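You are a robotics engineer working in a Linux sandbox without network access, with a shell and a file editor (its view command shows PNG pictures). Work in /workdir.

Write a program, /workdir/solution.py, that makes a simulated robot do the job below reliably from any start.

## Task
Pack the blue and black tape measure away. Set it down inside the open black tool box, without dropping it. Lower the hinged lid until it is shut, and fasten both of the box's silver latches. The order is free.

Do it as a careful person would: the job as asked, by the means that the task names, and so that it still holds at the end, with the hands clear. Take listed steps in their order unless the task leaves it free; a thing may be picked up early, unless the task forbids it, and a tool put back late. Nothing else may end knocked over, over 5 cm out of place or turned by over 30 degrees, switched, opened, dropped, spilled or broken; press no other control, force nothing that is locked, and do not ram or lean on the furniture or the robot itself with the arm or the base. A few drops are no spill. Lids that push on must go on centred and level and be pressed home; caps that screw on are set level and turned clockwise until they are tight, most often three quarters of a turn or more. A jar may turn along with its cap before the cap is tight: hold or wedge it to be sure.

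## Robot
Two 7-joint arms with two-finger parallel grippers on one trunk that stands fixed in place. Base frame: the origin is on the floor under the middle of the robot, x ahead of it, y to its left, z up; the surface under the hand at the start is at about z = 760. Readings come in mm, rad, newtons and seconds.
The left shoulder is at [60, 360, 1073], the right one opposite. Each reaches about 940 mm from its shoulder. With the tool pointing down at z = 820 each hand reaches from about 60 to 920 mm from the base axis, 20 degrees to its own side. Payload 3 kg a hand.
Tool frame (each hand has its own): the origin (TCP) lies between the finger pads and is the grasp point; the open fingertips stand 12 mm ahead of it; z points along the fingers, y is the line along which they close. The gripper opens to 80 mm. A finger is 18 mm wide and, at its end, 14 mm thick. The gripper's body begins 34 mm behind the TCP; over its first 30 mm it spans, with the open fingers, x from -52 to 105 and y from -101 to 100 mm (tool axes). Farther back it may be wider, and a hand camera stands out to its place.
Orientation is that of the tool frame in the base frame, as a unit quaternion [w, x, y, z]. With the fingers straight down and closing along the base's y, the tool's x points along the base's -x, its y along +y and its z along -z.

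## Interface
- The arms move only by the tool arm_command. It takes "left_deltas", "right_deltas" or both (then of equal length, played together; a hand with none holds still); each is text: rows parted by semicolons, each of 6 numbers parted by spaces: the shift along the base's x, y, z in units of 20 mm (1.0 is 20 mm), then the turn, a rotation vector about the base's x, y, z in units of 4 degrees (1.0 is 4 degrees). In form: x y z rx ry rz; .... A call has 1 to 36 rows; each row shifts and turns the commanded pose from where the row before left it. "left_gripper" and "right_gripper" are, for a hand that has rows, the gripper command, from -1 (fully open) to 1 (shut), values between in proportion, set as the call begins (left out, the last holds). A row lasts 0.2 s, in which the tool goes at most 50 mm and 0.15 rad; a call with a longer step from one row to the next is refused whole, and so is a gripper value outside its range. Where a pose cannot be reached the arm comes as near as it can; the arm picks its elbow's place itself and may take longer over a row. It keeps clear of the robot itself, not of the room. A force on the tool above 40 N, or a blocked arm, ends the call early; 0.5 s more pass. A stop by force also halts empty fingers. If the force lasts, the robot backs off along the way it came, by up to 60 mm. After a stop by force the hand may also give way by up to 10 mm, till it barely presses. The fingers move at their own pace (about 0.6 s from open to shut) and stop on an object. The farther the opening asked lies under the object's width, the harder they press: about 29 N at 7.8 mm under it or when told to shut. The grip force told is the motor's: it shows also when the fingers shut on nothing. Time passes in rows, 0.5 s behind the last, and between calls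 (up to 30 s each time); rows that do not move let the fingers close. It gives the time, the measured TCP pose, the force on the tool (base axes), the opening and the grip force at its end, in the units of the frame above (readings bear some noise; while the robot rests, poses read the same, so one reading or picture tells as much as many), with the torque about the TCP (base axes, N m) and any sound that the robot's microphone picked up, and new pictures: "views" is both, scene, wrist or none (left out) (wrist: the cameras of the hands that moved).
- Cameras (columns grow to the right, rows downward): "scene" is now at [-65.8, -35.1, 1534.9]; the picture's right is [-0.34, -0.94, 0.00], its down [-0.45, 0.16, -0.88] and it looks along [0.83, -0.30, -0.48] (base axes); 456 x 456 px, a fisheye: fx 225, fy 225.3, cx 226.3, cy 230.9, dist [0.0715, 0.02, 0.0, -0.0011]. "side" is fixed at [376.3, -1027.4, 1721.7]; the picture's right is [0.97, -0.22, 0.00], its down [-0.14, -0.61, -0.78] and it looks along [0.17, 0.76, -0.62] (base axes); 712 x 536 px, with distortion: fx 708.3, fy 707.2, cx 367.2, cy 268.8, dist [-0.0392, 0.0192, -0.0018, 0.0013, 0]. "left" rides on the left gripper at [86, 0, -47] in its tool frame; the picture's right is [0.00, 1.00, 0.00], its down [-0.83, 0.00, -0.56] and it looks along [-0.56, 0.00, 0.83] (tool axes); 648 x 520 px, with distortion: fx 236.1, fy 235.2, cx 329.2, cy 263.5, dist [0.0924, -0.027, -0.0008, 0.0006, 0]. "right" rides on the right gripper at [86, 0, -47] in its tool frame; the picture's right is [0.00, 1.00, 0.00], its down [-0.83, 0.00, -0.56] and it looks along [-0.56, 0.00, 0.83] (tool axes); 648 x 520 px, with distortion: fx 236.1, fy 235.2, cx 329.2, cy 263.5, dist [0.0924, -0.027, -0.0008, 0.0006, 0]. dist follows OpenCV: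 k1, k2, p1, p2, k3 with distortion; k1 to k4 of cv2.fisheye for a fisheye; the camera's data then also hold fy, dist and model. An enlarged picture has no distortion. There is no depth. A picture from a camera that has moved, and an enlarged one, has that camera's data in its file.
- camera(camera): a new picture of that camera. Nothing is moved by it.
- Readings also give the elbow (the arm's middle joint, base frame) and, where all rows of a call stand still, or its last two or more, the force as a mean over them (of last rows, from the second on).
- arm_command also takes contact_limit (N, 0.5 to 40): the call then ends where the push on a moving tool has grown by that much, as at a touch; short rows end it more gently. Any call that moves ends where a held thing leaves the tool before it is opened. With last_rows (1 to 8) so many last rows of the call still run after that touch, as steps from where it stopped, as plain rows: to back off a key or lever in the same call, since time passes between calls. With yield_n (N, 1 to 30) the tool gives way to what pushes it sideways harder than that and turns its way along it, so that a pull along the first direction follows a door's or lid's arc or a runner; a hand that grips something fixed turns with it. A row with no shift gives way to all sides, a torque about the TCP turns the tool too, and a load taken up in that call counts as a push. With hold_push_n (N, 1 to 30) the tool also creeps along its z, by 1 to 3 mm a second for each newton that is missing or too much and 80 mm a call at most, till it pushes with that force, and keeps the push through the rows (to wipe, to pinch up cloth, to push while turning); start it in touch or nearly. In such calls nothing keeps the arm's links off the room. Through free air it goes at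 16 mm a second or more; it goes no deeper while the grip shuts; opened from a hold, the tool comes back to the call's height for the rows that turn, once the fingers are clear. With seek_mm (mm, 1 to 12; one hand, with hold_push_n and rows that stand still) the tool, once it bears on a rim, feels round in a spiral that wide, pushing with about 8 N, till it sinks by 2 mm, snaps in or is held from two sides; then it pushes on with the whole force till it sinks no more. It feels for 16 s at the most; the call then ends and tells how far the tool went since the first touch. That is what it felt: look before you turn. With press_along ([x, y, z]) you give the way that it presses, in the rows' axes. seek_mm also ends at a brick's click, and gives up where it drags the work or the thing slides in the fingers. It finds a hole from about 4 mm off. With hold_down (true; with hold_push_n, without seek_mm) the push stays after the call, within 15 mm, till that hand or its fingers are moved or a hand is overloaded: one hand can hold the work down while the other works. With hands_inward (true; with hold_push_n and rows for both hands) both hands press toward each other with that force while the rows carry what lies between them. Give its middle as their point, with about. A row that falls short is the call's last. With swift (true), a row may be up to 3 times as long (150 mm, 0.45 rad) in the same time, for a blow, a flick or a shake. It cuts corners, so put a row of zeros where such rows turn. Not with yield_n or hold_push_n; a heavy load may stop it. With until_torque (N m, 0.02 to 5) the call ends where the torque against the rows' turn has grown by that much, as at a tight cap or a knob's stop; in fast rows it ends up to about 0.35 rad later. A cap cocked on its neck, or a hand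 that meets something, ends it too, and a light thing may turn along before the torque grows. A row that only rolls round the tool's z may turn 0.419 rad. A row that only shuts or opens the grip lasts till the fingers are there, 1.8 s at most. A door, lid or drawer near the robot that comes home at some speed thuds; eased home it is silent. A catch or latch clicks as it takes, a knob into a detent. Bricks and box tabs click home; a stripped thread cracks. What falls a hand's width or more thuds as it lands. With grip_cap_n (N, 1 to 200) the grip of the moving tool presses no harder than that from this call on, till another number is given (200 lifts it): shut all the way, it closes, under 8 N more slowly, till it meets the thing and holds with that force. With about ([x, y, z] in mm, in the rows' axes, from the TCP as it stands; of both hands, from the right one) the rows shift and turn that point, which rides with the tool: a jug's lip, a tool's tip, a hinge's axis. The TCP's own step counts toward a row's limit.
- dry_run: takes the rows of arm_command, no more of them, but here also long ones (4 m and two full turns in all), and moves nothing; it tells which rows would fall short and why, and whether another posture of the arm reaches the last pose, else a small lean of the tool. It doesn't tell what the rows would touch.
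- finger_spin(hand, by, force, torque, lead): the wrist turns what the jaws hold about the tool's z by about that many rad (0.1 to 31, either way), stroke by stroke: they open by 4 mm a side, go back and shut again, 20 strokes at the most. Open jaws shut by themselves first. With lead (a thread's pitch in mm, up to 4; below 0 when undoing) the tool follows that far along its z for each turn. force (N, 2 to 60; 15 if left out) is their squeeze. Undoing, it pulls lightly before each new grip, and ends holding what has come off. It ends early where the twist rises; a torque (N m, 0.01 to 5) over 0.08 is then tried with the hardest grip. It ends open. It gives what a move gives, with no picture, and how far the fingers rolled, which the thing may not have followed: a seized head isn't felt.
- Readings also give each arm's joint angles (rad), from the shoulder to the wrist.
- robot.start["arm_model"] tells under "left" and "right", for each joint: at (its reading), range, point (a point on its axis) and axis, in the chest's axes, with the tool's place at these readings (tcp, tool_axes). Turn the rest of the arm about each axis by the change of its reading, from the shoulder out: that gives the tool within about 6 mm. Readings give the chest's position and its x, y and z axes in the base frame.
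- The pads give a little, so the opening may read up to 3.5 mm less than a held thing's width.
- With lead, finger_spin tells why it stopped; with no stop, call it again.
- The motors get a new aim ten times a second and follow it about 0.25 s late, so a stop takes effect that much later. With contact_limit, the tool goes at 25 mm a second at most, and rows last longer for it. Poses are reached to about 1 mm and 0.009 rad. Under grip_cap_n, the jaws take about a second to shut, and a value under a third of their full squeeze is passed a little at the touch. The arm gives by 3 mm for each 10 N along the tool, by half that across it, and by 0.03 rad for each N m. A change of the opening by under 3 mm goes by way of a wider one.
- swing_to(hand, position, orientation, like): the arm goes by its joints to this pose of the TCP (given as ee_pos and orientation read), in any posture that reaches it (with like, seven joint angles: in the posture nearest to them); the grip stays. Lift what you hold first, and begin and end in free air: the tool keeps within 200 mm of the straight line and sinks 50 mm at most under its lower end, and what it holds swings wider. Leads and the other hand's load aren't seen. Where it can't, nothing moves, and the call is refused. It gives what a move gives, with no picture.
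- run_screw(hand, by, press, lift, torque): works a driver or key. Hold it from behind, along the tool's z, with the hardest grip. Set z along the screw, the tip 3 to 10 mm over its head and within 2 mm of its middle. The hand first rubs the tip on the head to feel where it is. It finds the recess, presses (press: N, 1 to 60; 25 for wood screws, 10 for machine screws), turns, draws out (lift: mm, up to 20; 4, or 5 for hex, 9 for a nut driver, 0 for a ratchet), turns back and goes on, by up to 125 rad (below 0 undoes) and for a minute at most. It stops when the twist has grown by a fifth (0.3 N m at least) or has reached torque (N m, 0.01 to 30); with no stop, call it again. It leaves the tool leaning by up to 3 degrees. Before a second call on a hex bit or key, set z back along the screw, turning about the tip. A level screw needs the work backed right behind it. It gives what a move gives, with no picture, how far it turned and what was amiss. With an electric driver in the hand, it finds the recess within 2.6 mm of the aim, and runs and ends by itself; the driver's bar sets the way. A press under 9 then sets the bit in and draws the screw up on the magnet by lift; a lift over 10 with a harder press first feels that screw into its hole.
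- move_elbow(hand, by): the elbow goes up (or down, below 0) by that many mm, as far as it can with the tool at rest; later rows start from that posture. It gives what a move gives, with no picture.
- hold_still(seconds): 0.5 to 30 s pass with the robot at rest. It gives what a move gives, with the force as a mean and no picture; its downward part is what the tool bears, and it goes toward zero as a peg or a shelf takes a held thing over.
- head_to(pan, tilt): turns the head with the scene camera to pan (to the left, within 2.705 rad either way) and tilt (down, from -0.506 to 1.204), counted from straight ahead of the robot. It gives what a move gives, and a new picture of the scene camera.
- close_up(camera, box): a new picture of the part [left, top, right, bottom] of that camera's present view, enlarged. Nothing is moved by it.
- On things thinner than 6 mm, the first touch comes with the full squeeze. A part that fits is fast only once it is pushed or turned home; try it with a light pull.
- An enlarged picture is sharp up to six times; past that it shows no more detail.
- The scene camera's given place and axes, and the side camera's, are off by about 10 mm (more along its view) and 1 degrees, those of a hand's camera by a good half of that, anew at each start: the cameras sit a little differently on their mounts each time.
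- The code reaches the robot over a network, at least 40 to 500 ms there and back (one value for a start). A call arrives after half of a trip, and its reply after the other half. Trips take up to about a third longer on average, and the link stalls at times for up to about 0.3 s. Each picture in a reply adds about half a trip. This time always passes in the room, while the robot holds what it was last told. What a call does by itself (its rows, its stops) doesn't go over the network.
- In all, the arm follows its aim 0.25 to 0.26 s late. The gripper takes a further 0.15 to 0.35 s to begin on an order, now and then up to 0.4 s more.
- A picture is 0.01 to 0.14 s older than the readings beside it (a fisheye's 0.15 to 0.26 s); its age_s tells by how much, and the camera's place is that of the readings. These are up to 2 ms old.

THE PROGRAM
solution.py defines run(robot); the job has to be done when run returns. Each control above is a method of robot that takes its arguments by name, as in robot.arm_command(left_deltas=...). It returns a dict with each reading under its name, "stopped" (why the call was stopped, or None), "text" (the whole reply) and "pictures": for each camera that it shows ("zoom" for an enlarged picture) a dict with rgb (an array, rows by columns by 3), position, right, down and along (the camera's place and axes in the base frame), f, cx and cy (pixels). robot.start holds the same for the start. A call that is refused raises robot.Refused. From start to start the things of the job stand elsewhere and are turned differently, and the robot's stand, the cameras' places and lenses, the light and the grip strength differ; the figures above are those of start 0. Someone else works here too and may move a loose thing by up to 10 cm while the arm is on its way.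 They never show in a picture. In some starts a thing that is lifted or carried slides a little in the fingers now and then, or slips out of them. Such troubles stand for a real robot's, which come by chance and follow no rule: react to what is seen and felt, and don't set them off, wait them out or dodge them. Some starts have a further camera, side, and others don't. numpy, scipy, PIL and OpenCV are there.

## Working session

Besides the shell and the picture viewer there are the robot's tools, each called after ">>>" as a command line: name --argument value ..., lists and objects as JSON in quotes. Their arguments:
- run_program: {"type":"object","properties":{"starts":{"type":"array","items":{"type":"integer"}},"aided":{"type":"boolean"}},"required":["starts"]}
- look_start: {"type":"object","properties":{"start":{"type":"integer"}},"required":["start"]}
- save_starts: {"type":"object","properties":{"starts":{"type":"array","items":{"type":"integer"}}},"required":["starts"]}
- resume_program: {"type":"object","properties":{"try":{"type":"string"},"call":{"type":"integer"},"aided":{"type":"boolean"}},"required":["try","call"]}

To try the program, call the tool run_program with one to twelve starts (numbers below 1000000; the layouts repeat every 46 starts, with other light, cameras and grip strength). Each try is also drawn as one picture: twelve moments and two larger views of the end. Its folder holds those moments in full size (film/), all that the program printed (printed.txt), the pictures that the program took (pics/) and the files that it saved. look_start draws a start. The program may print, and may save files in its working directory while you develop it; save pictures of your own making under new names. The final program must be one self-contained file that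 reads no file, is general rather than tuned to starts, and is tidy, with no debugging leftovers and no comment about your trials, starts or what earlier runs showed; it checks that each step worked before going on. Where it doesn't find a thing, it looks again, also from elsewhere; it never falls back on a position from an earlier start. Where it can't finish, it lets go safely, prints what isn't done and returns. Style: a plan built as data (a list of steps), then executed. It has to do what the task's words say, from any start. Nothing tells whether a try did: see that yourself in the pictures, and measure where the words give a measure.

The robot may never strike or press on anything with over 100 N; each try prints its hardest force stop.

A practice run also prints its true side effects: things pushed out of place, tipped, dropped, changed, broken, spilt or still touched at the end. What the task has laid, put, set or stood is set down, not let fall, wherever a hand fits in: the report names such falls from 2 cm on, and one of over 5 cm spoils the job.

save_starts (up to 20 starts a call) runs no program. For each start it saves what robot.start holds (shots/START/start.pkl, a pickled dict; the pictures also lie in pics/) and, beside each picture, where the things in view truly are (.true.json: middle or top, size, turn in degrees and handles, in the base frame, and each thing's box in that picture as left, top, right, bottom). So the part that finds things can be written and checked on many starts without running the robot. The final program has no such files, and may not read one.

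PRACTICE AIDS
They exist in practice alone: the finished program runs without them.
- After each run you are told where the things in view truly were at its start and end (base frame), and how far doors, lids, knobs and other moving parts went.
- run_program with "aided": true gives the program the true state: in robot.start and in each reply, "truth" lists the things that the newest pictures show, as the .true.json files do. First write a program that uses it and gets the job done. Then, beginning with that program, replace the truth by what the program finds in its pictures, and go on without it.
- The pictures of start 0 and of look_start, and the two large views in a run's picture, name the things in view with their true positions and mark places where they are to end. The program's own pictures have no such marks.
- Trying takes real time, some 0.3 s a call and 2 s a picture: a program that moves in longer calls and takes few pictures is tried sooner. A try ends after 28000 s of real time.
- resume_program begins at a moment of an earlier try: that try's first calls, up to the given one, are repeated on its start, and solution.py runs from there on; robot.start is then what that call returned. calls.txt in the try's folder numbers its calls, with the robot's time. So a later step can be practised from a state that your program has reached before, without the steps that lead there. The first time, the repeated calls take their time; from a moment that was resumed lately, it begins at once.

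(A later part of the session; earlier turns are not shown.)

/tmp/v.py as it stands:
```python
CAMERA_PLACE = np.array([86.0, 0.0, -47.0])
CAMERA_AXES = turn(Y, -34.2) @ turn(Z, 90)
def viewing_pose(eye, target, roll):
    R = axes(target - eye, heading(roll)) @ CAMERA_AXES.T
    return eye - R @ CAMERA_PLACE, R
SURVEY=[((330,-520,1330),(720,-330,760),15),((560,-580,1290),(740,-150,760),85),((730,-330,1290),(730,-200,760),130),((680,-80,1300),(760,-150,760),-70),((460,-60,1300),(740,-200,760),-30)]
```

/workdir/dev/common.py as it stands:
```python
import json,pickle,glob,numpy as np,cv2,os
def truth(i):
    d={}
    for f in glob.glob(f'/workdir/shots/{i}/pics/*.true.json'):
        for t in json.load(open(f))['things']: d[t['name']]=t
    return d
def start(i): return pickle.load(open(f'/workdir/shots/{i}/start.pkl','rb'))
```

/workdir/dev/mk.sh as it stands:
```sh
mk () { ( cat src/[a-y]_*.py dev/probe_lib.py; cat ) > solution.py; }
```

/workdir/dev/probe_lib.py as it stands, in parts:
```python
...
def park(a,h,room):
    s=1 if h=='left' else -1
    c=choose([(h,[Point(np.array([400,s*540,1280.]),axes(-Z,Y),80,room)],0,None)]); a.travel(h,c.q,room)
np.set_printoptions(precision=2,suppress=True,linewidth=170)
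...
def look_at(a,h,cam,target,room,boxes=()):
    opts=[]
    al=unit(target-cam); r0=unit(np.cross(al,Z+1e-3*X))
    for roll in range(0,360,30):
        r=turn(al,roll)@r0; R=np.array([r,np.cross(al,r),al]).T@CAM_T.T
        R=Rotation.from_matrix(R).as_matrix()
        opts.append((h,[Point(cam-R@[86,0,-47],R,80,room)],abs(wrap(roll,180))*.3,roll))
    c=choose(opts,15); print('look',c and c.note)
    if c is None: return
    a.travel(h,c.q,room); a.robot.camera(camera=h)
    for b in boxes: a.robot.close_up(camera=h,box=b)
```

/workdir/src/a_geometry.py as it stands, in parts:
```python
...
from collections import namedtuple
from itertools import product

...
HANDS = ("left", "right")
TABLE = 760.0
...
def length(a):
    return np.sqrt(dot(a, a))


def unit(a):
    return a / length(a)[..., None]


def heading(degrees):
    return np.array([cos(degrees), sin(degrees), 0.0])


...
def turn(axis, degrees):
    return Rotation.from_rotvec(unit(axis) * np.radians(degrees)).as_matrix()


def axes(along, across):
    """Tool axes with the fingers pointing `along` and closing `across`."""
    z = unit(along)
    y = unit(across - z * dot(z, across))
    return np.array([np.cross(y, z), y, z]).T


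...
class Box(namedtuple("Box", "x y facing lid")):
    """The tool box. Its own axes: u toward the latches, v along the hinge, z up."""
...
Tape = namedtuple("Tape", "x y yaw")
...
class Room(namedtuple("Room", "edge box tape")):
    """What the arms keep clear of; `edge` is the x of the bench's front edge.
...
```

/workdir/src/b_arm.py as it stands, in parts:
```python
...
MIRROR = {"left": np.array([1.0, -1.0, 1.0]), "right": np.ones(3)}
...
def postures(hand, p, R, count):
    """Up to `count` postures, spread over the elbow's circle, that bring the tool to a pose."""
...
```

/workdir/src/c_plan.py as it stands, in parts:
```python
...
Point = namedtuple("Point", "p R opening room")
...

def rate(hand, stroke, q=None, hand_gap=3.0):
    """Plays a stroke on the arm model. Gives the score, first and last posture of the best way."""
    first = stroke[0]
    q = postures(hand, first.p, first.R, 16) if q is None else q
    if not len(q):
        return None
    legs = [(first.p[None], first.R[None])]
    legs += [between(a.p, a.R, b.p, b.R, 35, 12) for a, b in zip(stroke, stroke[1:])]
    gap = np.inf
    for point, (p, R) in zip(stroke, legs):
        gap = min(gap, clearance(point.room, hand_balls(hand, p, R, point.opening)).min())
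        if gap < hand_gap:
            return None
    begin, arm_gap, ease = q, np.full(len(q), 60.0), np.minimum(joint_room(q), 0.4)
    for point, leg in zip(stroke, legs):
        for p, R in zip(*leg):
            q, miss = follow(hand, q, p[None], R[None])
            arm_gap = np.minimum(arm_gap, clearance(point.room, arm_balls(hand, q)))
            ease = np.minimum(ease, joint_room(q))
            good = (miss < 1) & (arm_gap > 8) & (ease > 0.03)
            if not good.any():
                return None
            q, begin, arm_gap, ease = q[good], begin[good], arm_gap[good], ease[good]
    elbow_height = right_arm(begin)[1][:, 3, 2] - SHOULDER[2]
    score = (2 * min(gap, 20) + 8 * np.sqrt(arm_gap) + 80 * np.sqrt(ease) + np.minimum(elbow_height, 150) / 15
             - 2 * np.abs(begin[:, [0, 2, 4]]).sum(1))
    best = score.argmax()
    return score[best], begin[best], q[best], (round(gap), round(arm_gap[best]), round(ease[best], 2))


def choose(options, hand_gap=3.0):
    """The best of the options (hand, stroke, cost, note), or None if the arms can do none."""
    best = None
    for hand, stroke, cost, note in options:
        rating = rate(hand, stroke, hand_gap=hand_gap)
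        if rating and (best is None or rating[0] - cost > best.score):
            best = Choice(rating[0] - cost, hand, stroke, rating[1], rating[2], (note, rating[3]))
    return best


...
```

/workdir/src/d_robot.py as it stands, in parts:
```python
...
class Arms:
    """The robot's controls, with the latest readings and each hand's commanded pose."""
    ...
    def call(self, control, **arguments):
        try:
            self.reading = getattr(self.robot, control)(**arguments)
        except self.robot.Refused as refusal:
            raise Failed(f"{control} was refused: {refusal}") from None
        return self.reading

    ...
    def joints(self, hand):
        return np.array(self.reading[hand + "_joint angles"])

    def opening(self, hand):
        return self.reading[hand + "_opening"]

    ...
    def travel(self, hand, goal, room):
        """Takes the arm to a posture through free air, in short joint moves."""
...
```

```bash
cd /workdir; python3 - <<'E'
s=open('/workdir/src/c_plan.py').read()
s=s.replace('''def rate(hand, stroke, q=None, hand_gap=3.0):
    """Plays a stroke on the arm model. Gives the score, first and last posture of the best way."""
    first = stroke[0]
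    q = postures(hand, first.p, first.R, 16) if q is None else q
''','''def rate(hand, stroke, near=None, hand_gap=3.0):
    """Plays a stroke on the arm model. Gives the score, first and last posture of the best way."""
    first = stroke[0]
    q = postures(hand, first.p, first.R, 20)
''').replace('''             - 2 * np.abs(begin[:, [0, 2, 4]]).sum(1))
''','''             - 2 * np.abs(begin[:, [0, 2, 4]]).sum(1))
    if near:
        score -= 2 * length(begin - near[hand])
''').replace("def choose(options, hand_gap=3.0):","def choose(options, near=None, hand_gap=3.0):").replace("rate(hand, stroke, hand_gap=hand_gap)","rate(hand, stroke, near, hand_gap)")
open('/workdir/src/c_plan.py','w').write(s)
s=open('/workdir/src/d_robot.py').read()
s=s.replace('''    def opening(self, hand):''','''    def postures(self):
        return {hand: self.joints(hand) for hand in HANDS}

    def opening(self, hand):''')
open('/workdir/src/d_robot.py','w').write(s)
s=open('/workdir/dev/probe_lib.py').read()
s=s.replace("choose(opts,15)","choose(opts,None,15)").replace("80,room)],0,None)]); a.travel","80,room)],0,None)],a.postures()); a.travel")
open('/workdir/dev/probe_lib.py','w').write(s)
E
. dev/mk.sh; ( cat /tmp/v.py; cat <<'E'
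SURVEY=[((680,-80,1300),(760,-150,760),-70),((560,-580,1290),(740,-150,760),85),((730,-330,1290),(730,-200,760),130),((330,-540,1330),(720,-330,760),15)]
import pickle
def run(robot):
    a=Arms(robot); room=Room(500,None,None); pics={h:[robot.start['pictures'][h]] for h in HANDS}
    def view(h,e,t,r):
        m=MIRROR[h]; p,R=viewing_pose(np.array(e,float)*m,np.array(t,float)*m,r*m[1])
        c=choose([(h,[Point(p,R,80,room)],0,0)],a.postures()); a.travel(h,c.q,room)
        a.call('hold_still',seconds=0.5)
        pics[h].append(robot.camera(camera=h)['pictures'][h])
    view('left',*SURVEY[-1])
    for s in SURVEY: view('right',*s)
    for s in SURVEY[:-1]: view('left',*s)
    pickle.dump(dict(pics=pics,truth=robot.start['truth']),open('survey.pkl','wb'))
E
) | mk
```

```text
(no output)
```

>>> run_program --starts '[49,53,62,67,71,81]' --aided true

```text
start 49: the program ran to its end; ended at 67 s after 45 calls; force stops 0; side effects: none; picture: runs/021_start49/film.png
truly, at the start (base frame, mm): tape measure middle [769.0, -256.0, 793.0], turned 41.0 degrees; tool box middle [703.0, 10.0, 821.0], turned 88.0 degrees; tool box lid middle [529.0, 17.0, 978.0], turned to 105.0 degrees (shut 0.0, open 105.0); left tool box latch middle [833.0, -107.0, 855.0], turned to 90.0 degrees (shut 0.0, open 90.0); right tool box latch middle [842.0, 116.0, 855.0], turned to 90.0 degrees (shut 0.0, open 90.0)
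truly, at the end (base frame, mm): tape measure middle [769.0, -256.0, 793.0], turned 41.0 degrees; tool box middle [703.0, 10.0, 821.0], turned 88.0 degrees; tool box lid middle [529.0, 17.0, 978.0], turned to 105.0 degrees (shut 0.0, open 105.0); left tool box latch middle [833.0, -107.0, 855.0], turned to 90.0 degrees (shut 0.0, open 90.0); right tool box latch middle [842.0, 116.0, 855.0], turned to 90.0 degrees (shut 0.0, open 90.0)
truly, parts that move: tool box lid turns from 0 (shut) to 105 (open) degrees: 105 at the start, 105 to 105 on the way, 105 at the end; left tool box latch turns from 0 (shut) to 90 (open) degrees: 90 at the start, 90 to 90 on the way, 90 at the end; right tool box latch turns from 0 (shut) to 90 (open) degrees: 90 at the start, 90 to 90 on the way, 90 at the end

start 53: the program ran to its end; ended at 63 s after 42 calls; force stops 0; side effects: none; picture: runs/021_start53/film.png
truly, at the start (base frame, mm): tape measure middle [570.0, -366.0, 793.0], turned -71.0 degrees; tool box middle [604.0, 0.0, 821.0], turned 92.0 degrees; tool box lid middle [430.0, -7.0, 978.0], turned to 105.0 degrees (shut 0.0, open 105.0); left tool box latch middle [743.0, -107.0, 855.0], turned to 90.0 degrees (shut 0.0, open 90.0); right tool box latch middle [735.0, 117.0, 855.0], turned to 90.0 degrees (shut 0.0, open 90.0)
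truly, at the end (base frame, mm): tape measure middle [570.0, -366.0, 793.0], turned -71.0 degrees; tool box middle [604.0, 0.0, 821.0], turned 92.0 degrees; tool box lid middle [430.0, -7.0, 978.0], turned to 105.0 degrees (shut 0.0, open 105.0); left tool box latch middle [743.0, -107.0, 855.0], turned to 90.0 degrees (shut 0.0, open 90.0); right tool box latch middle [735.0, 117.0, 855.0], turned to 90.0 degrees (shut 0.0, open 90.0)
truly, parts that move: tool box lid turns from 0 (shut) to 105 (open) degrees: 105 at the start, 105 to 105 on the way, 105 at the end; left tool box latch turns from 0 (shut) to 90 (open) degrees: 90 at the start, 90 to 90 on the way, 90 at the end; right tool box latch turns from 0 (shut) to 90 (open) degrees: 90 at the start, 90 to 90 on the way, 90 at the end; gauge slider slides from 0 (shut) to 98 (open) mm: 0 at the start, 0 to 0 on the way, 0 at the end

start 62: the program ran to its end; ended at 56 s after 41 calls; force stops 0; side effects: none; picture: runs/021_start62/film.png
truly, at the start (base frame, mm): tape measure middle [605.0, -148.0, 793.0], turned -159.0 degrees; tool box middle [690.0, 114.0, 821.0], turned -100.0 degrees; tool box lid middle [862.0, 85.0, 978.0], turned to 105.0 degrees (shut 0.0, open 105.0); left tool box latch middle [575.0, 247.0, 855.0], turned to 90.0 degrees (shut 0.0, open 90.0); right tool box latch middle [538.0, 26.0, 855.0], turned to 90.0 degrees (shut 0.0, open 90.0)
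truly, at the end (base frame, mm): tape measure middle [605.0, -148.0, 793.0], turned -159.0 degrees; tool box middle [690.0, 114.0, 821.0], turned -100.0 degrees; tool box lid middle [862.0, 85.0, 978.0], turned to 105.0 degrees (shut 0.0, open 105.0); left tool box latch middle [575.0, 247.0, 855.0], turned to 90.0 degrees (shut 0.0, open 90.0); right tool box latch middle [538.0, 26.0, 855.0], turned to 90.0 degrees (shut 0.0, open 90.0)
truly, parts that move: tool box lid turns from 0 (shut) to 105 (open) degrees: 105 at the start, 105 to 105 on the way, 105 at the end; left tool box latch turns from 0 (shut) to 90 (open) degrees: 90 at the start, 90 to 90 on the way, 90 at the end; right tool box latch turns from 0 (shut) to 90 (open) degrees: 90 at the start, 90 to 90 on the way, 90 at the end

start 67: the program ran to its end; ended at 64 s after 41 calls; force stops 0; side effects: none; picture: runs/021_start67/film.png
truly, at the start (base frame, mm): tape measure middle [745.0, -411.0, 793.0], turned 77.0 degrees; tool box middle [753.0, 239.0, 821.0], turned 91.0 degrees; tool box lid middle [578.0, 236.0, 978.0], turned to 105.0 degrees (shut 0.0, open 105.0); left tool box latch middle [890.0, 129.0, 855.0], turned to 90.0 degrees (shut 0.0, open 90.0); right tool box latch middle [886.0, 353.0, 855.0], turned to 90.0 degrees (shut 0.0, open 90.0)
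truly, at the end (base frame, mm): tape measure middle [745.0, -411.0, 793.0], turned 77.0 degrees; tool box middle [753.0, 239.0, 821.0], turned 91.0 degrees; tool box lid middle [578.0, 236.0, 978.0], turned to 105.0 degrees (shut 0.0, open 105.0); left tool box latch middle [890.0, 129.0, 855.0], turned to 90.0 degrees (shut 0.0, open 90.0); right tool box latch middle [886.0, 353.0, 855.0], turned to 90.0 degrees (shut 0.0, open 90.0)
truly, parts that move: tool box lid turns from 0 (shut) to 105 (open) degrees: 105 at the start, 105 to 105 on the way, 105 at the end; left tool box latch turns from 0 (shut) to 90 (open) degrees: 90 at the start, 90 to 90 on the way, 90 at the end; right tool box latch turns from 0 (shut) to 90 (open) degrees: 90 at the start, 90 to 90 on the way, 90 at the end

start 71: the program ran to its end; ended at 62 s after 41 calls; force stops 0; side effects: none; picture: runs/021_start71/film.png
truly, at the start (base frame, mm): tape measure middle [739.0, -137.0, 793.0], turned 180.0 degrees; tool box middle [803.0, 289.0, 821.0], turned -95.0 degrees; tool box lid middle [977.0, 274.0, 978.0], turned to 105.0 degrees (shut 0.0, open 105.0); left tool box latch middle [678.0, 412.0, 855.0], turned to 90.0 degrees (shut 0.0, open 90.0); right tool box latch middle [659.0, 189.0, 855.0], turned to 90.0 degrees (shut 0.0, open 90.0)
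truly, at the end (base frame, mm): tape measure middle [739.0, -137.0, 793.0], turned 180.0 degrees; tool box middle [803.0, 289.0, 821.0], turned -95.0 degrees; tool box lid middle [977.0, 274.0, 978.0], turned to 105.0 degrees (shut 0.0, open 105.0); left tool box latch middle [678.0, 412.0, 855.0], turned to 90.0 degrees (shut 0.0, open 90.0); right tool box latch middle [659.0, 189.0, 855.0], turned to 90.0 degrees (shut 0.0, open 90.0)
truly, parts that move: tool box lid turns from 0 (shut) to 105 (open) degrees: 105 at the start, 105 to 105 on the way, 105 at the end; left tool box latch turns from 0 (shut) to 90 (open) degrees: 90 at the start, 90 to 90 on the way, 90 at the end; right tool box latch turns from 0 (shut) to 90 (open) degrees: 90 at the start, 90 to 90 on the way, 90 at the end

start 81: the program ran to its end; ended at 60 s after 44 calls; force stops 0; side effects: none; picture: runs/021_start81/film.png
truly, at the start (base frame, mm): tape measure middle [741.0, -254.0, 793.0], turned -15.0 degrees; tool box middle [650.0, -3.0, 821.0], turned -89.0 degrees; tool box lid middle [825.0, 0.0, 978.0], turned to 105.0 degrees (shut 0.0, open 105.0); left tool box latch middle [513.0, 106.0, 855.0], turned to 90.0 degrees (shut 0.0, open 90.0); right tool box latch middle [517.0, -118.0, 855.0], turned to 90.0 degrees (shut 0.0, open 90.0)
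truly, at the end (base frame, mm): tape measure middle [741.0, -254.0, 793.0], turned -15.0 degrees; tool box middle [650.0, -3.0, 821.0], turned -89.0 degrees; tool box lid middle [825.0, 0.0, 978.0], turned to 105.0 degrees (shut 0.0, open 105.0); left tool box latch middle [513.0, 106.0, 855.0], turned to 90.0 degrees (shut 0.0, open 90.0); right tool box latch middle [517.0, -118.0, 855.0], turned to 90.0 degrees (shut 0.0, open 90.0)
truly, parts that move: tool box lid turns from 0 (shut) to 105 (open) degrees: 105 at the start, 105 to 105 on the way, 105 at the end; left tool box latch turns from 0 (shut) to 90 (open) degrees: 90 at the start, 90 to 90 on the way, 90 at the end; right tool box latch turns from 0 (shut) to 90 (open) degrees: 90 at the start, 90 to 90 on the way, 90 at the end
```

```bash
cd /workdir; cat > src/e_camera.py <<'E'
# ---------------------------------------------------------------- pictures

CAMERA_PLACE = np.array([86.0, 0.0, -47.0])
CAMERA_AXES = turn(Y, -34.2) @ turn(Z, 90)


def viewing_pose(eye, target, roll):
    """The tool pose that puts its camera at `eye`, looking at `target`."""
    R = axes(target - eye, heading(roll)) @ CAMERA_AXES.T
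    return eye - R @ CAMERA_PLACE, R


def sample(image, pixels):
    """The image's values at pixels (..., 2)."""
    flat = pixels.reshape(-1, 2).astype(np.float32)
    grid = np.resize(flat, (len(flat) // 4096 + 1, min(len(flat), 4096), 2))
    values = cv2.remap(image, grid, None, cv2.INTER_LINEAR, borderMode=cv2.BORDER_REPLICATE)
    return values.reshape(-1, *image.shape[2:])[:len(flat)].reshape(*pixels.shape[:-1], *image.shape[2:])


class View:
    """A hand camera's picture. `mount` is that camera's error: shift (mm) and turn (degrees)."""

    def __init__(self, picture, mount=np.zeros(6)):
        self.rgb = picture["rgb"]
        self.lens = np.array([[picture["f"], 0, picture["cx"]], [0, picture["fy"], picture["cy"]], [0, 0, 1]])
        self.distortion = np.asarray(picture["dist"], float)
        self.told_eye = np.asarray(picture["position"], float)
        self.told_axes = np.array([picture["right"], picture["down"], picture["along"]], float).T
        self.correct(mount)
        self.grey = cv2.cvtColor(self.rgb, cv2.COLOR_RGB2GRAY)

    def correct(self, mount):
        self.eye = self.told_eye + self.told_axes @ mount[:3]
        self.axes = self.told_axes @ Rotation.from_rotvec(mount[3:], degrees=True).as_matrix()

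    def project(self, points):
        """Pixels of points, and whether they lie in the picture."""
        c = (points - self.eye) @ self.axes
        depth = np.maximum(c[..., 2], 1)
        x, y = c[..., 0] / depth, c[..., 1] / depth
        r2 = np.minimum(x * x + y * y, 3.5)
        k1, k2, p1, p2, k3 = self.distortion
        gain = 1 + r2 * (k1 + r2 * (k2 + r2 * k3))
        u = (x * gain + 2 * p1 * x * y + p2 * (r2 + 2 * x * x)) * self.lens[0, 0] + self.lens[0, 2]
        v = (y * gain + 2 * p2 * x * y + p1 * (r2 + 2 * y * y)) * self.lens[1, 1] + self.lens[1, 2]
        rows, columns = self.grey.shape
        inside = (c[..., 2] > 20) & (r2 < 2.6) & (u > 4) & (u < columns - 5) & (v > 4) & (v < rows - 5)
        return np.stack([u, v], -1), inside & ~self.behind_fingers(x, y)

    @staticmethod
    def behind_fingers(x, y):
        """Whether the open fingers may hide the directions (x, y, 1)."""
        return (y > 0.36) & (np.abs(x) > 0.5) & (np.abs(x) < 0.45 + y)

    def directions(self, pixels):
        """Unit rays through pixels, in the camera's axes."""
        criteria = (cv2.TERM_CRITERIA_COUNT, 20, 0)
        flat = cv2.undistortPointsIter(pixels.reshape(-1, 1, 2).astype(float), self.lens, self.distortion,
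                                       None, None, criteria)[:, 0]
        return unit(np.c_[flat, np.ones(len(flat))])


def find_mount(views):
    """The camera's mount error that makes the same details in several pictures agree."""
    sift = cv2.SIFT_create(2500, contrastThreshold=0.012)
    details = []
    for view in views:
        keys, marks = sift.detectAndCompute(view.grey, None)
        rays = view.directions(np.array([key.pt for key in keys]) - 0.25)
        x, y = rays[:, 0] / rays[:, 2], rays[:, 1] / rays[:, 2]
        free = ~view.behind_fingers(x, y) & (x * x + y * y < 2.2)
        details.append((rays[free], marks[free]))
    pairs = []
    for i, j in zip(*np.triu_indices(len(views), 1)):
        found = cv2.BFMatcher().knnMatch(details[i][1], details[j][1], k=2)
        both = np.array([(a.queryIdx, a.trainIdx) for a, b in found if a.distance < 0.8 * b.distance], int)
        if len(both) and length(views[i].eye - views[j].eye) > 80:
            pairs.append((views[i], details[i][0][both[:, 0]], views[j], details[j][0][both[:, 1]]))

    def misses(mount):
        for view in views:
            view.correct(mount)
        result = []
        for first, a, second, b in pairs:
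            a, b, base = a @ first.axes.T, b @ second.axes.T, second.eye - first.eye
            result.append(np.cross(a, b) @ base / np.hypot(length(np.cross(a, base)), length(np.cross(b, base))))
        return np.concatenate(result) * views[0].lens[0, 0]

    mount = np.zeros(6)
    for scale in (3.0, 1.0, 0.35):
        mount = least_squares(lambda m: np.r_[misses(m), m / [30, 30, 30, 3, 3, 3]], mount,
                              loss="cauchy", f_scale=scale).x
    return mount, int((np.abs(misses(mount)) < 0.6).sum())


E
cat > dev/sv.py <<'E'
exec(open('/workdir/dev/ld.py').read())
import pickle,os
def load(d):
    s=pickle.load(open(glob.glob(d+'/**/survey.pkl',recursive=True)[0],'rb')); t={x['name']:x for x in s['truth']}
    b=t['tool box']; tp=t['tape measure']
    s['box']=Box(b['centre'][0],b['centre'][1],b['yaw']-90,105); s['tape']=Tape(*tp['centre'][:2],tp['yaw'])
    s['views']={h:[View(p) for p in s['pics'][h]] for h in HANDS}
    f=d+'/mount.pkl'
    if not os.path.exists(f): pickle.dump({h:find_mount(s['views'][h]) for h in HANDS},open(f,'wb'))
    s['mount']=pickle.load(open(f,'rb'))
    for h in HANDS:
        for v in s['views'][h]: v.correct(s['mount'][h][0])
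    s['all']=s['views']['left']+s['views']['right']
    return s
def gam(im,g=.6): return (255*(im[...,::-1]/255.)**g).astype(np.uint8)
E
python3 - <<'E'
exec(open('/workdir/dev/sv.py').read())
for d in sorted(glob.glob('runs/021*')):
    t=time.time(); s=load(d); print(d,s['mount'],round(time.time()-t))
    for h in HANDS: print('    drop one',np.array([find_mount([v for k,v in enumerate(s['views'][h]) if k!=j])[0] for j in range(5)]).std(0))
s=load('runs/021_start62'); ims=[cv2.resize(gam(v.rgb),(400,321),interpolation=cv2.INTER_AREA) for v in s['all'][1:]]
cv2.imwrite('dev/out/m.png',np.vstack([np.hstack(ims[k:k+3]) for k in (0,3,6)]))
E
```

```text
runs/021_start49 {'left': (array([-0.86,  5.15, -5.58, -0.42,  0.15,  0.35]), 197), 'right': (array([ 0.74, -0.77,  6.12,  0.01,  0.57,  0.38]), 258)} 4
    drop one [0.51 1.72 3.47 0.1  0.05 0.23]
    drop one [0.27 1.07 1.54 0.07 0.02 0.09]
runs/021_start53 {'left': (array([-0.85, -5.13,  8.58,  0.18, -0.4 , -0.18]), 227), 'right': (array([-0.6 ,  2.2 , -7.64,  0.01, -0.1 ,  0.  ]), 224)} 4
    drop one [0.32 1.17 2.19 0.08 0.02 0.14]
    drop one [1.93 0.59 1.85 0.09 0.16 0.45]
runs/021_start62 {'left': (array([-5.02,  1.21, -3.07, -0.26, -0.25,  0.06]), 210), 'right': (array([-2.  ,  0.68,  2.48, -0.75, -0.84,  0.14]), 226)} 4
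    drop one [0.3  0.47 2.52 0.03 0.05 0.1 ]
    drop one [0.38 0.27 2.47 0.02 0.03 0.04]
runs/021_start67 {'left': (array([-0.43, -7.23, -5.52,  0.68, -0.31,  0.08]), 251), 'right': (array([ 8.91,  5.76,  2.68, -0.28,  0.24, -0.18]), 220)} 4
    drop one [ 8.1  10.75 12.87  0.59  0.97  4.21]
    drop one [0.74 1.13 2.69 0.05 0.07 0.14]
runs/021_start71 {'left': (array([ 2.05,  8.54,  9.76, -0.09, -0.28,  0.16]), 401), 'right': (array([-2.69,  2.18, -5.23, -0.54, -0.55,  0.05]), 258)} 3
    drop one [0.5  0.21 1.29 0.03 0.03 0.08]
    drop one [1.39 1.54 2.38 0.04 0.06 0.06]
runs/021_start81 {'left': (array([ 0.12, -1.45,  1.41, -0.17,  0.11, -0.05]), 200), 'right': (array([-0.39, -4.11,  4.11, -0.38,  0.31, -0.09]), 240)} 3
    drop one [0.69 0.36 1.57 0.02 0.05 0.1 ]
    drop one [0.17 0.25 0.55 0.04 0.02 0.05]
```

View /workdir/dev/out/m.png

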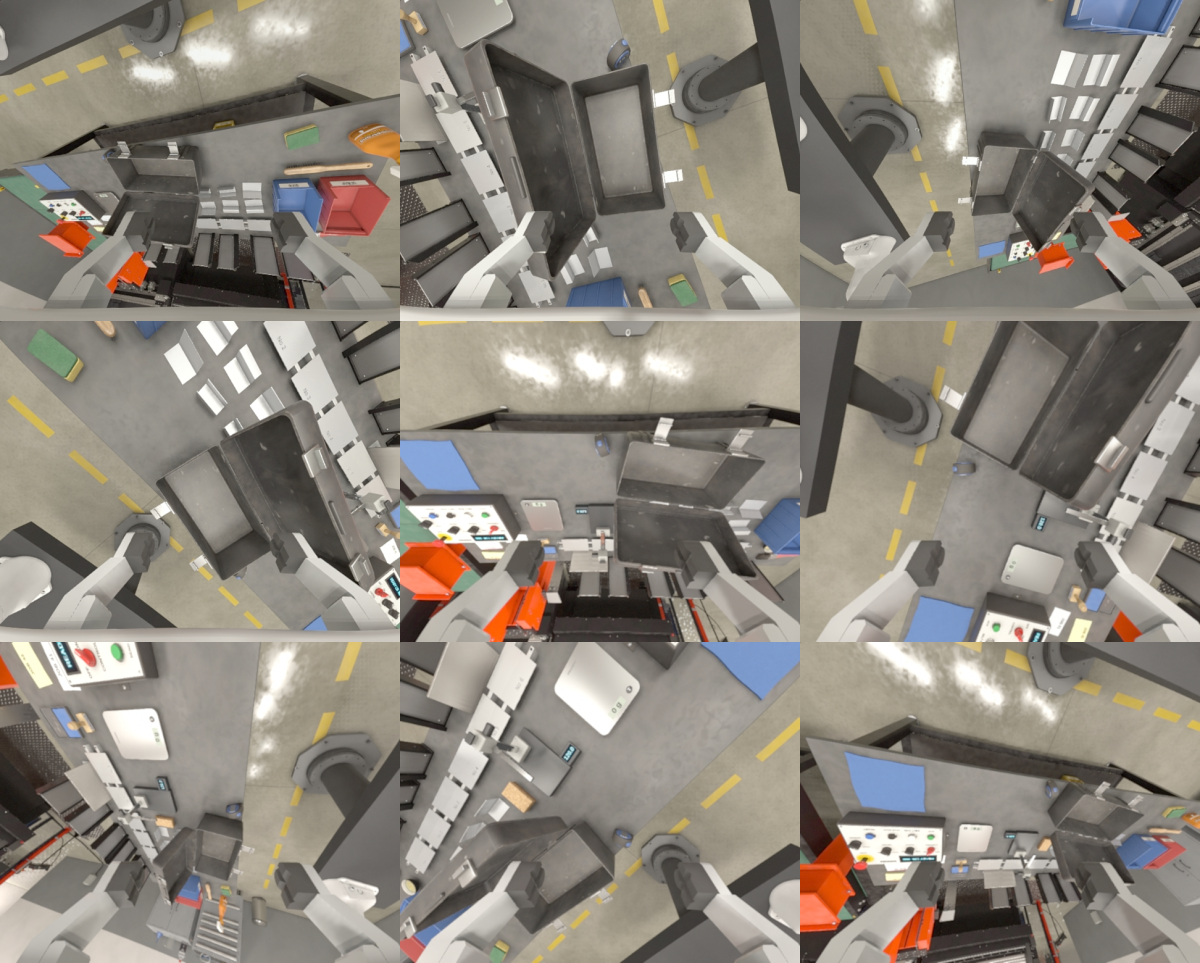

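```bash
cd /workdir; python3 - <<'E'
s=open('/workdir/src/e_camera.py').read()
a=s.index('    @staticmethod\n    def behind_fingers'); b=s.index('    def misses(mount):')
s=s[:a]+'''    @staticmethod
    def behind_fingers(x, y):
        """Whether the open hand may hide the directions (x, y, 1)."""
        x = np.abs(x)
        return (y > 0.95) | ((y > 0.25) & (x > np.maximum(0.24, 0.9 * y - 0.42)) & (x < 0.3 + 1.25 * y))

    def seen_at(self, points, image=None):
        """What the picture shows at these points, and whether it shows them."""
        pixels, inside = self.project(points)
        return sample(self.grey if image is None else image, pixels), inside


def level_grid(low, high, z, pitch):
    """Points (rows along x, columns along y) on a level plane."""
    x, y = np.meshgrid(np.arange(low[0], high[0], pitch), np.arange(low[1], high[1], pitch), indexing="ij")
    return np.stack([x, y, np.full(x.shape, float(z))], -1)


def find_mount(views):
    """The camera's mount error that makes details on the bench agree between its pictures."""
    sift = cv2.SIFT_create(3000, contrastThreshold=0.006, enable_precise_upscale=True)
    grid = level_grid((450, -1000), (1300, 1000), TABLE + 20, 2.0)
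    details = []
    for view in views:
        plan, inside = view.seen_at(grid)
        keys = {key.pt: key for key in sift.detect(plan, cv2.erode(np.uint8(inside), np.ones((15, 15))))}
        for key in keys.values():
            key.angle = 0
        keys, marks = sift.compute(plan, list(keys.values()))
        if len(keys) > 10:
            points = grid[0, 0] + 2.0 * np.array([(key.pt[1], key.pt[0], 0) for key in keys])
            details.append((view, unit(points - view.eye) @ view.axes, marks))
    pairs = []
    for (first, a, marks_a), (second, b, marks_b) in combinations(details, 2):
        found = cv2.BFMatcher().knnMatch(marks_a, marks_b, k=2)
        both = np.array([(m.queryIdx, m.trainIdx) for m, n in found if m.distance < 0.8 * n.distance], int)
        if len(both) and length(first.eye - second.eye) > 80:
            pairs.append((first, a[both[:, 0]], second, b[both[:, 1]]))

'''+s[b:]
open('/workdir/src/e_camera.py','w').write(s)
E
sed -i 's/from itertools import product/from itertools import combinations, product/' src/a_geometry.py; rm runs/021*/mount.pkl; python3 - <<'E'
exec(open('/workdir/dev/sv.py').read())
for d in sorted(glob.glob('runs/021*')):
    t=time.time(); s=load(d); print(d,s['mount'],round(time.time()-t))
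    for h in HANDS: print('    drop one',np.array([find_mount([v for k,v in enumerate(s['views'][h]) if k!=j])[0] for j in range(5)]).std(0))
E
```

```text
runs/021_start49 {'left': (array([-1.1 ,  5.13, -1.89, -0.36,  0.15,  0.42]), 476), 'right': (array([ 0.98, -1.16,  5.67,  0.02,  0.56,  0.37]), 664)} 5
    drop one [ 6.03 18.09 27.53  0.67  0.92  3.94]
    drop one [11.79 23.05 20.53  1.02  1.6   6.92]
runs/021_start53 {'left': (array([-0.44, -5.56,  8.69,  0.15, -0.43, -0.1 ]), 549), 'right': (array([-0.  ,  2.65, -7.53,  0.07, -0.14, -0.04]), 416)} 4
    drop one [0.45 0.52 2.06 0.06 0.03 0.11]
    drop one [0.74 0.63 1.19 0.05 0.07 0.1 ]
runs/021_start62 {'left': (array([-5.  ,  1.06, -2.59, -0.25, -0.24,  0.  ]), 493), 'right': (array([-1.35, -1.16,  7.05, -0.81, -0.85,  0.12]), 344)} 4
    drop one [0.37 0.43 2.06 0.04 0.05 0.12]
    drop one [ 3.83 25.2  16.11  1.76  0.73  4.75]
runs/021_start67 {'left': (array([ 0.04, -6.8 , -3.36,  0.72, -0.33, -0.09]), 357), 'right': (array([ 7.99,  6.43,  2.04, -0.24,  0.32, -0.34]), 314)} 4
    drop one [0.85 0.66 1.43 0.05 0.08 0.21]
    drop one [0.56 0.68 1.73 0.07 0.05 0.11]
runs/021_start71 {'left': (array([ 1.71,  8.09, 10.63, -0.12, -0.26,  0.13]), 635), 'right': (array([-2.58,  1.29, -5.06, -0.56, -0.54,  0.06]), 490)} 3
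    drop one [0.42 0.65 1.05 0.04 0.01 0.07]
    drop one [0.49 0.75 1.67 0.03 0.05 0.06]
runs/021_start81 {'left': (array([-0.46, -1.97,  2.05, -0.18,  0.14, -0.04]), 408), 'right': (array([-0.7 , -3.79,  3.29, -0.33,  0.34, -0.05]), 605)} 4
    drop one [0.89 0.24 1.75 0.04 0.05 0.14]
    drop one [0.56 0.55 1.5  0.02 0.05 0.15]
```

```bash
cd /workdir; ls; ls src dev; wc -l src/* dev/*; cat src/a_geometry.py src/b_arm.py
```

```text
dev
pics
runs
shots
solution.py
src
start0
dev:
base.py
cam.py
common.py
f1.py
f2.py
fk.py
g1.py
g2.py
kin.py
ld.py
lib.py
mk.sh
mont.py
out
probe_lib.py
sv.py

src:
a_geometry.py
b_arm.py
c_plan.py
d_robot.py
e_camera.py
    154 src/a_geometry.py
    129 src/b_arm.py
     81 src/c_plan.py
     68 src/d_robot.py
    105 src/e_camera.py
     50 dev/base.py
     19 dev/cam.py
      7 dev/common.py
     21 dev/f1.py
     11 dev/f2.py
     16 dev/fk.py
     29 dev/g1.py
     18 dev/g2.py
     88 dev/kin.py
     11 dev/ld.py
     13 dev/lib.py
      1 dev/mk.sh
     11 dev/mont.py
      0 dev/out
     31 dev/probe_lib.py
     15 dev/sv.py
    878 total
"""Put the tape measure into the tool box, lower the lid and fasten both latches."""
from collections import namedtuple
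from itertools import combinations, product

import cv2
import numpy as np
from scipy.optimize import least_squares, minimize
from scipy.spatial.transform import Rotation

X, Y, Z = np.eye(3)
HANDS = ("left", "right")
TABLE = 760.0


class Failed(Exception):
    """A step could not be done."""


# ---------------------------------------------------------------- geometry

def cos(degrees):
    return np.cos(np.radians(degrees))


def sin(degrees):
    return np.sin(np.radians(degrees))


def wrap(degrees, period=360):
    return (degrees + period / 2) % period - period / 2


def dot(a, b):
    return (a * b).sum(-1)


def length(a):
    return np.sqrt(dot(a, a))


def unit(a):
    return a / length(a)[..., None]


def heading(degrees):
    return np.array([cos(degrees), sin(degrees), 0.0])


def bearing(a):
    return np.degrees(np.arctan2(a[1], a[0]))


def turn(axis, degrees):
    return Rotation.from_rotvec(unit(axis) * np.radians(degrees)).as_matrix()


def axes(along, across):
    """Tool axes with the fingers pointing `along` and closing `across`."""
    z = unit(along)
    y = unit(across - z * dot(z, across))
    return np.array([np.cross(y, z), y, z]).T


def rolled(R, side):
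    """The same grasp with the camera on one side (1) or the other (-1)."""
    return R * [side, side, 1]


def block_distance(points, low, high, rounding=0.0):
    """Signed distance of points to an axis-parallel block."""
    low, high = np.asarray(low, float), np.asarray(high, float)
    d = np.abs(points - (low + high) / 2) - (high - low) / 2 + rounding
    return length(np.maximum(d, 0)) + np.minimum(d.max(-1), 0) - rounding


class Box(namedtuple("Box", "x y facing lid")):
    """The tool box. Its own axes: u toward the latches, v along the hinge, z up."""

    HALF_WIDTH, HALF_LENGTH, RIM, FLOOR = 104.0, 200.0, 883.0, 767.0
    HINGE = np.array([-106.0, 0.0, 884.0])
    LID_LENGTH, LID_DEPTH, HANDLE = 210.0, 55.0, 84.0
    LATCH_V = 112.0

    @property
    def centre(self):
        return np.array([self.x, self.y, 0.0])

    @property
    def u(self):
        return heading(self.facing)

    @property
    def v(self):
        return heading(self.facing + 90)

    @property
    def frame(self):
        return np.array([self.u, self.v, Z])

    @property
    def lid_frame(self):
        """Rows: from the hinge to the lid's front, along the hinge, out of the lid's top."""
        c, s = cos(self.lid), sin(self.lid)
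        return np.array([c * self.u + s * Z, self.v, c * Z - s * self.u])

    def point(self, uvz):
        return self.centre + np.asarray(uvz, float) @ self.frame

    def lid_point(self, place):
        return self.point(self.HINGE) + np.asarray(place, float) @ self.lid_frame

    def local(self, points):
        return (points - self.centre) @ self.frame.T

    def distance(self, points):
        p = self.local(points)
        p[..., 1] = np.abs(p[..., 1])
        body = np.maximum(block_distance(p, (-106, -200, 700), (105, 200, self.RIM)),
                          -block_distance(p, (-99, -195, self.FLOOR), (99, 195, 2000)))
        latch = block_distance(p, (104, 90, 848), (165, 134, 868))
        q = (points - self.point(self.HINGE)) @ self.lid_frame.T
        lid = block_distance(q, (0, -200, 0), (212, 200, self.LID_DEPTH), 3)
        handle = block_distance(q, (96, -85, 55), (116, 85, self.HANDLE))
        return np.minimum.reduce([body, latch, lid, handle])


Tape = namedtuple("Tape", "x y yaw")
TAPE_SIZE = np.array([72.0, 32.0, 67.0])


class Room(namedtuple("Room", "edge box tape")):
    """What the arms keep clear of; `edge` is the x of the bench's front edge.

    As long as the box is not found, all the space that it could take up is kept clear of.
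    """

    FREE_STRIP = 295.0

    def distance(self, points):
        x = self.edge + self.FREE_STRIP
        parts = [block_distance(points, (self.edge, -2000, 0), (2000, 2000, TABLE)),
                 block_distance(points, (x, -2000, 0), (2000, 2000, TABLE + 25)),
                 block_distance(points, (x + 70, -2000, 0), (2000, 2000, TABLE + 260)),
                 block_distance(points, (-400, -200, 0), (230, 200, 1700))]
        if self.box:
            parts.append(self.box.distance(points))
        else:
            parts.append(block_distance(points, (330, -2000, 0), (2000, 2000, TABLE + 340)))
        if self.tape:
            p = (points - [self.tape.x, self.tape.y, TABLE + TAPE_SIZE[2] / 2]) @ turn(Z, self.tape.yaw)
            parts.append(block_distance(p, -TAPE_SIZE / 2, TAPE_SIZE / 2, 8))
        return np.minimum.reduce(parts)


# ---------------------------------------------------------------- arm model

SHOULDER = np.array([60.0, -360.0, 1073.0])
UPPER_ARM, FOREARM, ELBOW_OFFSET, WRIST_OFFSET, HAND_LENGTH = 316.0, 384.0, 82.5, 88.0, 207.0
JOINT_LOW = np.array([-2.862, -1.728, -2.862, 0.75, -2.862, 0.05, -3.648])
JOINT_HIGH = np.array([2.862, 1.728, 2.862, 3.037, 2.862, 3.124, 2.077])
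MIRROR = {"left": np.array([1.0, -1.0, 1.0]), "right": np.ones(3)}
FOREARM_BALLS = np.array([(0, 0, 52), (0, 40, 52), (0, 80, 52), (60, 92, 36), (110, 85, 36),
                          (160, 62, 42), (220, 5, 56), (280, 0, 58), (330, 0, 58)], float)


def mirrored(hand, p, R):
    """The left arm is the mirror image of the right one, for which the model is written."""
    m = MIRROR[hand]
    return p * m, R * m * m[:, None]


def right_arm(q):
    """For postures q (n, 7): joint axes, a point on each of them, and the tool's pose."""
    x, y, z = (np.tile(a, (len(q), 1)) for a in (X, Y, Z))
    at = np.tile(SHOULDER, (len(q), 1))
    joint_axes, points = [], []
    for k in range(7):
        c, s = np.cos(q[:, k:k + 1]), np.sin(q[:, k:k + 1])
        if k == 3:
            at = at + ELBOW_OFFSET * x + UPPER_ARM * z
        elif k == 4:
            at = at - ELBOW_OFFSET * x + FOREARM * z
        elif k == 6:
            at = at - WRIST_OFFSET * x
        if k % 2:
            x, z = x * c - z * s, x * s + z * c
        else:
            x, y = x * c + y * s, y * c - x * s
        joint_axes.append(y if k % 2 else z)
        points.append(at)
    return np.stack(joint_axes, 1), np.stack(points, 1), at + HAND_LENGTH * z, np.stack([x, y, z], 2)


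def tool_pose(hand, q):
    return mirrored(hand, *right_arm(q)[2:])


def postures(hand, p, R, count):
    """Up to `count` postures, spread over the elbow's circle, that bring the tool to a pose."""
    def angle(a, b, about):
        return np.arctan2(dot(np.cross(a, b), about), dot(a, b))

    p, R = mirrored(hand, p, R)
    q7 = np.tile(np.linspace(JOINT_LOW[6], JOINT_HIGH[6], 200), 2)
    branch = np.repeat([1, -1], 200)[:, None]
    c, s = np.cos(q7)[:, None], np.sin(q7)[:, None]
    a6 = R[:, 1] * c + R[:, 0] * s
    wrist = p - HAND_LENGTH * R[:, 2] - WRIST_OFFSET * (R[:, 1] * s - R[:, 0] * c) - SHOULDER
    span, line = length(wrist), unit(wrist)
    l1, l2 = np.hypot(UPPER_ARM, ELBOW_OFFSET), np.hypot(FOREARM, ELBOW_OFFSET)
    b1, b2 = np.arctan2(ELBOW_OFFSET, UPPER_ARM), np.arctan2(ELBOW_OFFSET, FOREARM)
    with np.errstate(invalid="ignore"):
        q4 = np.arccos((span ** 2 - l1 ** 2 - l2 ** 2) / (2 * l1 * l2)) + b1 + b2
        lean = np.arccos((span ** 2 + l2 ** 2 - l1 ** 2) / (2 * span * l2)) + b2
        e = unit(line - a6 * dot(line, a6)[:, None])
        share = (np.cos(lean) / dot(line, e))[:, None]
        a5 = e * share + branch * np.cross(a6, e) * np.sqrt(1 - share ** 2)
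    a4 = unit(np.cross(line, a5))
    a3 = a5 * np.cos(q4)[:, None] - np.cross(a4, a5) * np.sin(q4)[:, None]
    q5, q6 = angle(a4, a6, a5), angle(a5, R[:, 2], a6)
    shoulders = []
    for flip in (1, -1):
        q1 = np.arctan2(flip * a3[:, 1], flip * a3[:, 0])
        q3 = angle(np.stack([-np.sin(q1), np.cos(q1), 0 * q1], 1), a4, a3)
        shoulders.append(np.stack([q1, flip * np.arccos(np.clip(a3[:, 2], -1, 1)), q3, q4, q5, q6, q7], 1))
    twist = [np.abs(q[:, [0, 2]]).sum(1, keepdims=True) for q in shoulders]
    q = np.where(twist[0] < twist[1], *shoulders)
    q = q[joint_room(q) > 0.05]
    return q[np.unique(np.linspace(0, len(q) - 1, count).astype(int))] if len(q) else q


def joint_room(q):
    return np.minimum(q - JOINT_LOW, JOINT_HIGH - q).min(-1)


def follow(hand, q, p, R):
    """The postures that the arm's controller takes from q to nearby poses, and the miss in mm."""
    p, R = mirrored(hand, p, R)
    for _ in range(3):
        joint_axes, points, tcp, tool = right_arm(q)
        twist = np.cross(tool, R, axis=1).sum(2) / 2
        error = np.concatenate([(p - tcp) / 300, twist], 1)
        J = np.concatenate([np.cross(joint_axes, tcp[:, None] - points) / 300, joint_axes], 2)
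        normal = J.transpose(0, 2, 1) @ J + 1e-4 * np.eye(6)
        q = q + (J @ np.linalg.solve(normal, error[..., None]))[..., 0]
    return q, 300 * length(error)


def arm_balls(hand, q):
    """Balls that cover the arm from its upper part to the flange."""
    a, points, _, R = right_arm(q)
    elbow, wrist, flange = points[:, 3], points[:, 4], points[:, 6]
    centres = [wrist - back * a[:, 4] + out * a[:, 5] for back, out, _ in FOREARM_BALLS]
    centres += [elbow + k * a[:, 3] for k in (-45, 0, 45)]
    centres += [SHOULDER + 230 * a[:, 2], (wrist + flange) / 2, flange - 20 * R[:, :, 2]]
    return np.stack(centres, 1) * MIRROR[hand], np.r_[FOREARM_BALLS[:, 2], 60, 60, 60, 65, 50, 48]


def hand_balls(hand, p, R, opening=None):
    """Balls that cover the hand and its camera, and the fingers if their opening is given."""
    k = 1 if hand == "left" else -1
    balls = [(92, 0, -56, 17), (70, 0, -69, 7), (50, 0, -81, 7), (0, 0, -135, 45), (0, 0, -170, 45),
             (0, k * 50, -132, 26), (0, k * 72, -128, 18), (0, -k * 85, -115, 14)]
    balls += [(-41, y, z, 12) for y in (-6, 6) for z in (-53, -69)]
    for y in np.linspace(-84, 84, 8):
        balls += [(0, y, -52, 18), (0, y * 0.95, -75, 26), (0, y * 0.9, -98, 30)]
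    if opening is not None:
        for side, (out, z, r) in product((-1, 1), [(7, 4, 8), (10, -8, 9), (16, -22, 11)]):
            balls.append((0, side * (opening / 2 + out), z, r))
    balls = np.array(balls, float)
    return p[..., None, :] + balls[:, :3] @ np.swapaxes(R, -1, -2), balls[:, 3]


def clearance(room, balls):
    centres, radii = balls
    return (room.distance(centres) - radii).min(-1)


def body_clearance(room, hand, q, opening):
    return np.minimum(clearance(room, arm_balls(hand, q)),
                      clearance(room, hand_balls(hand, *tool_pose(hand, q), opening)))

wc: dev/out: Is a directory
```

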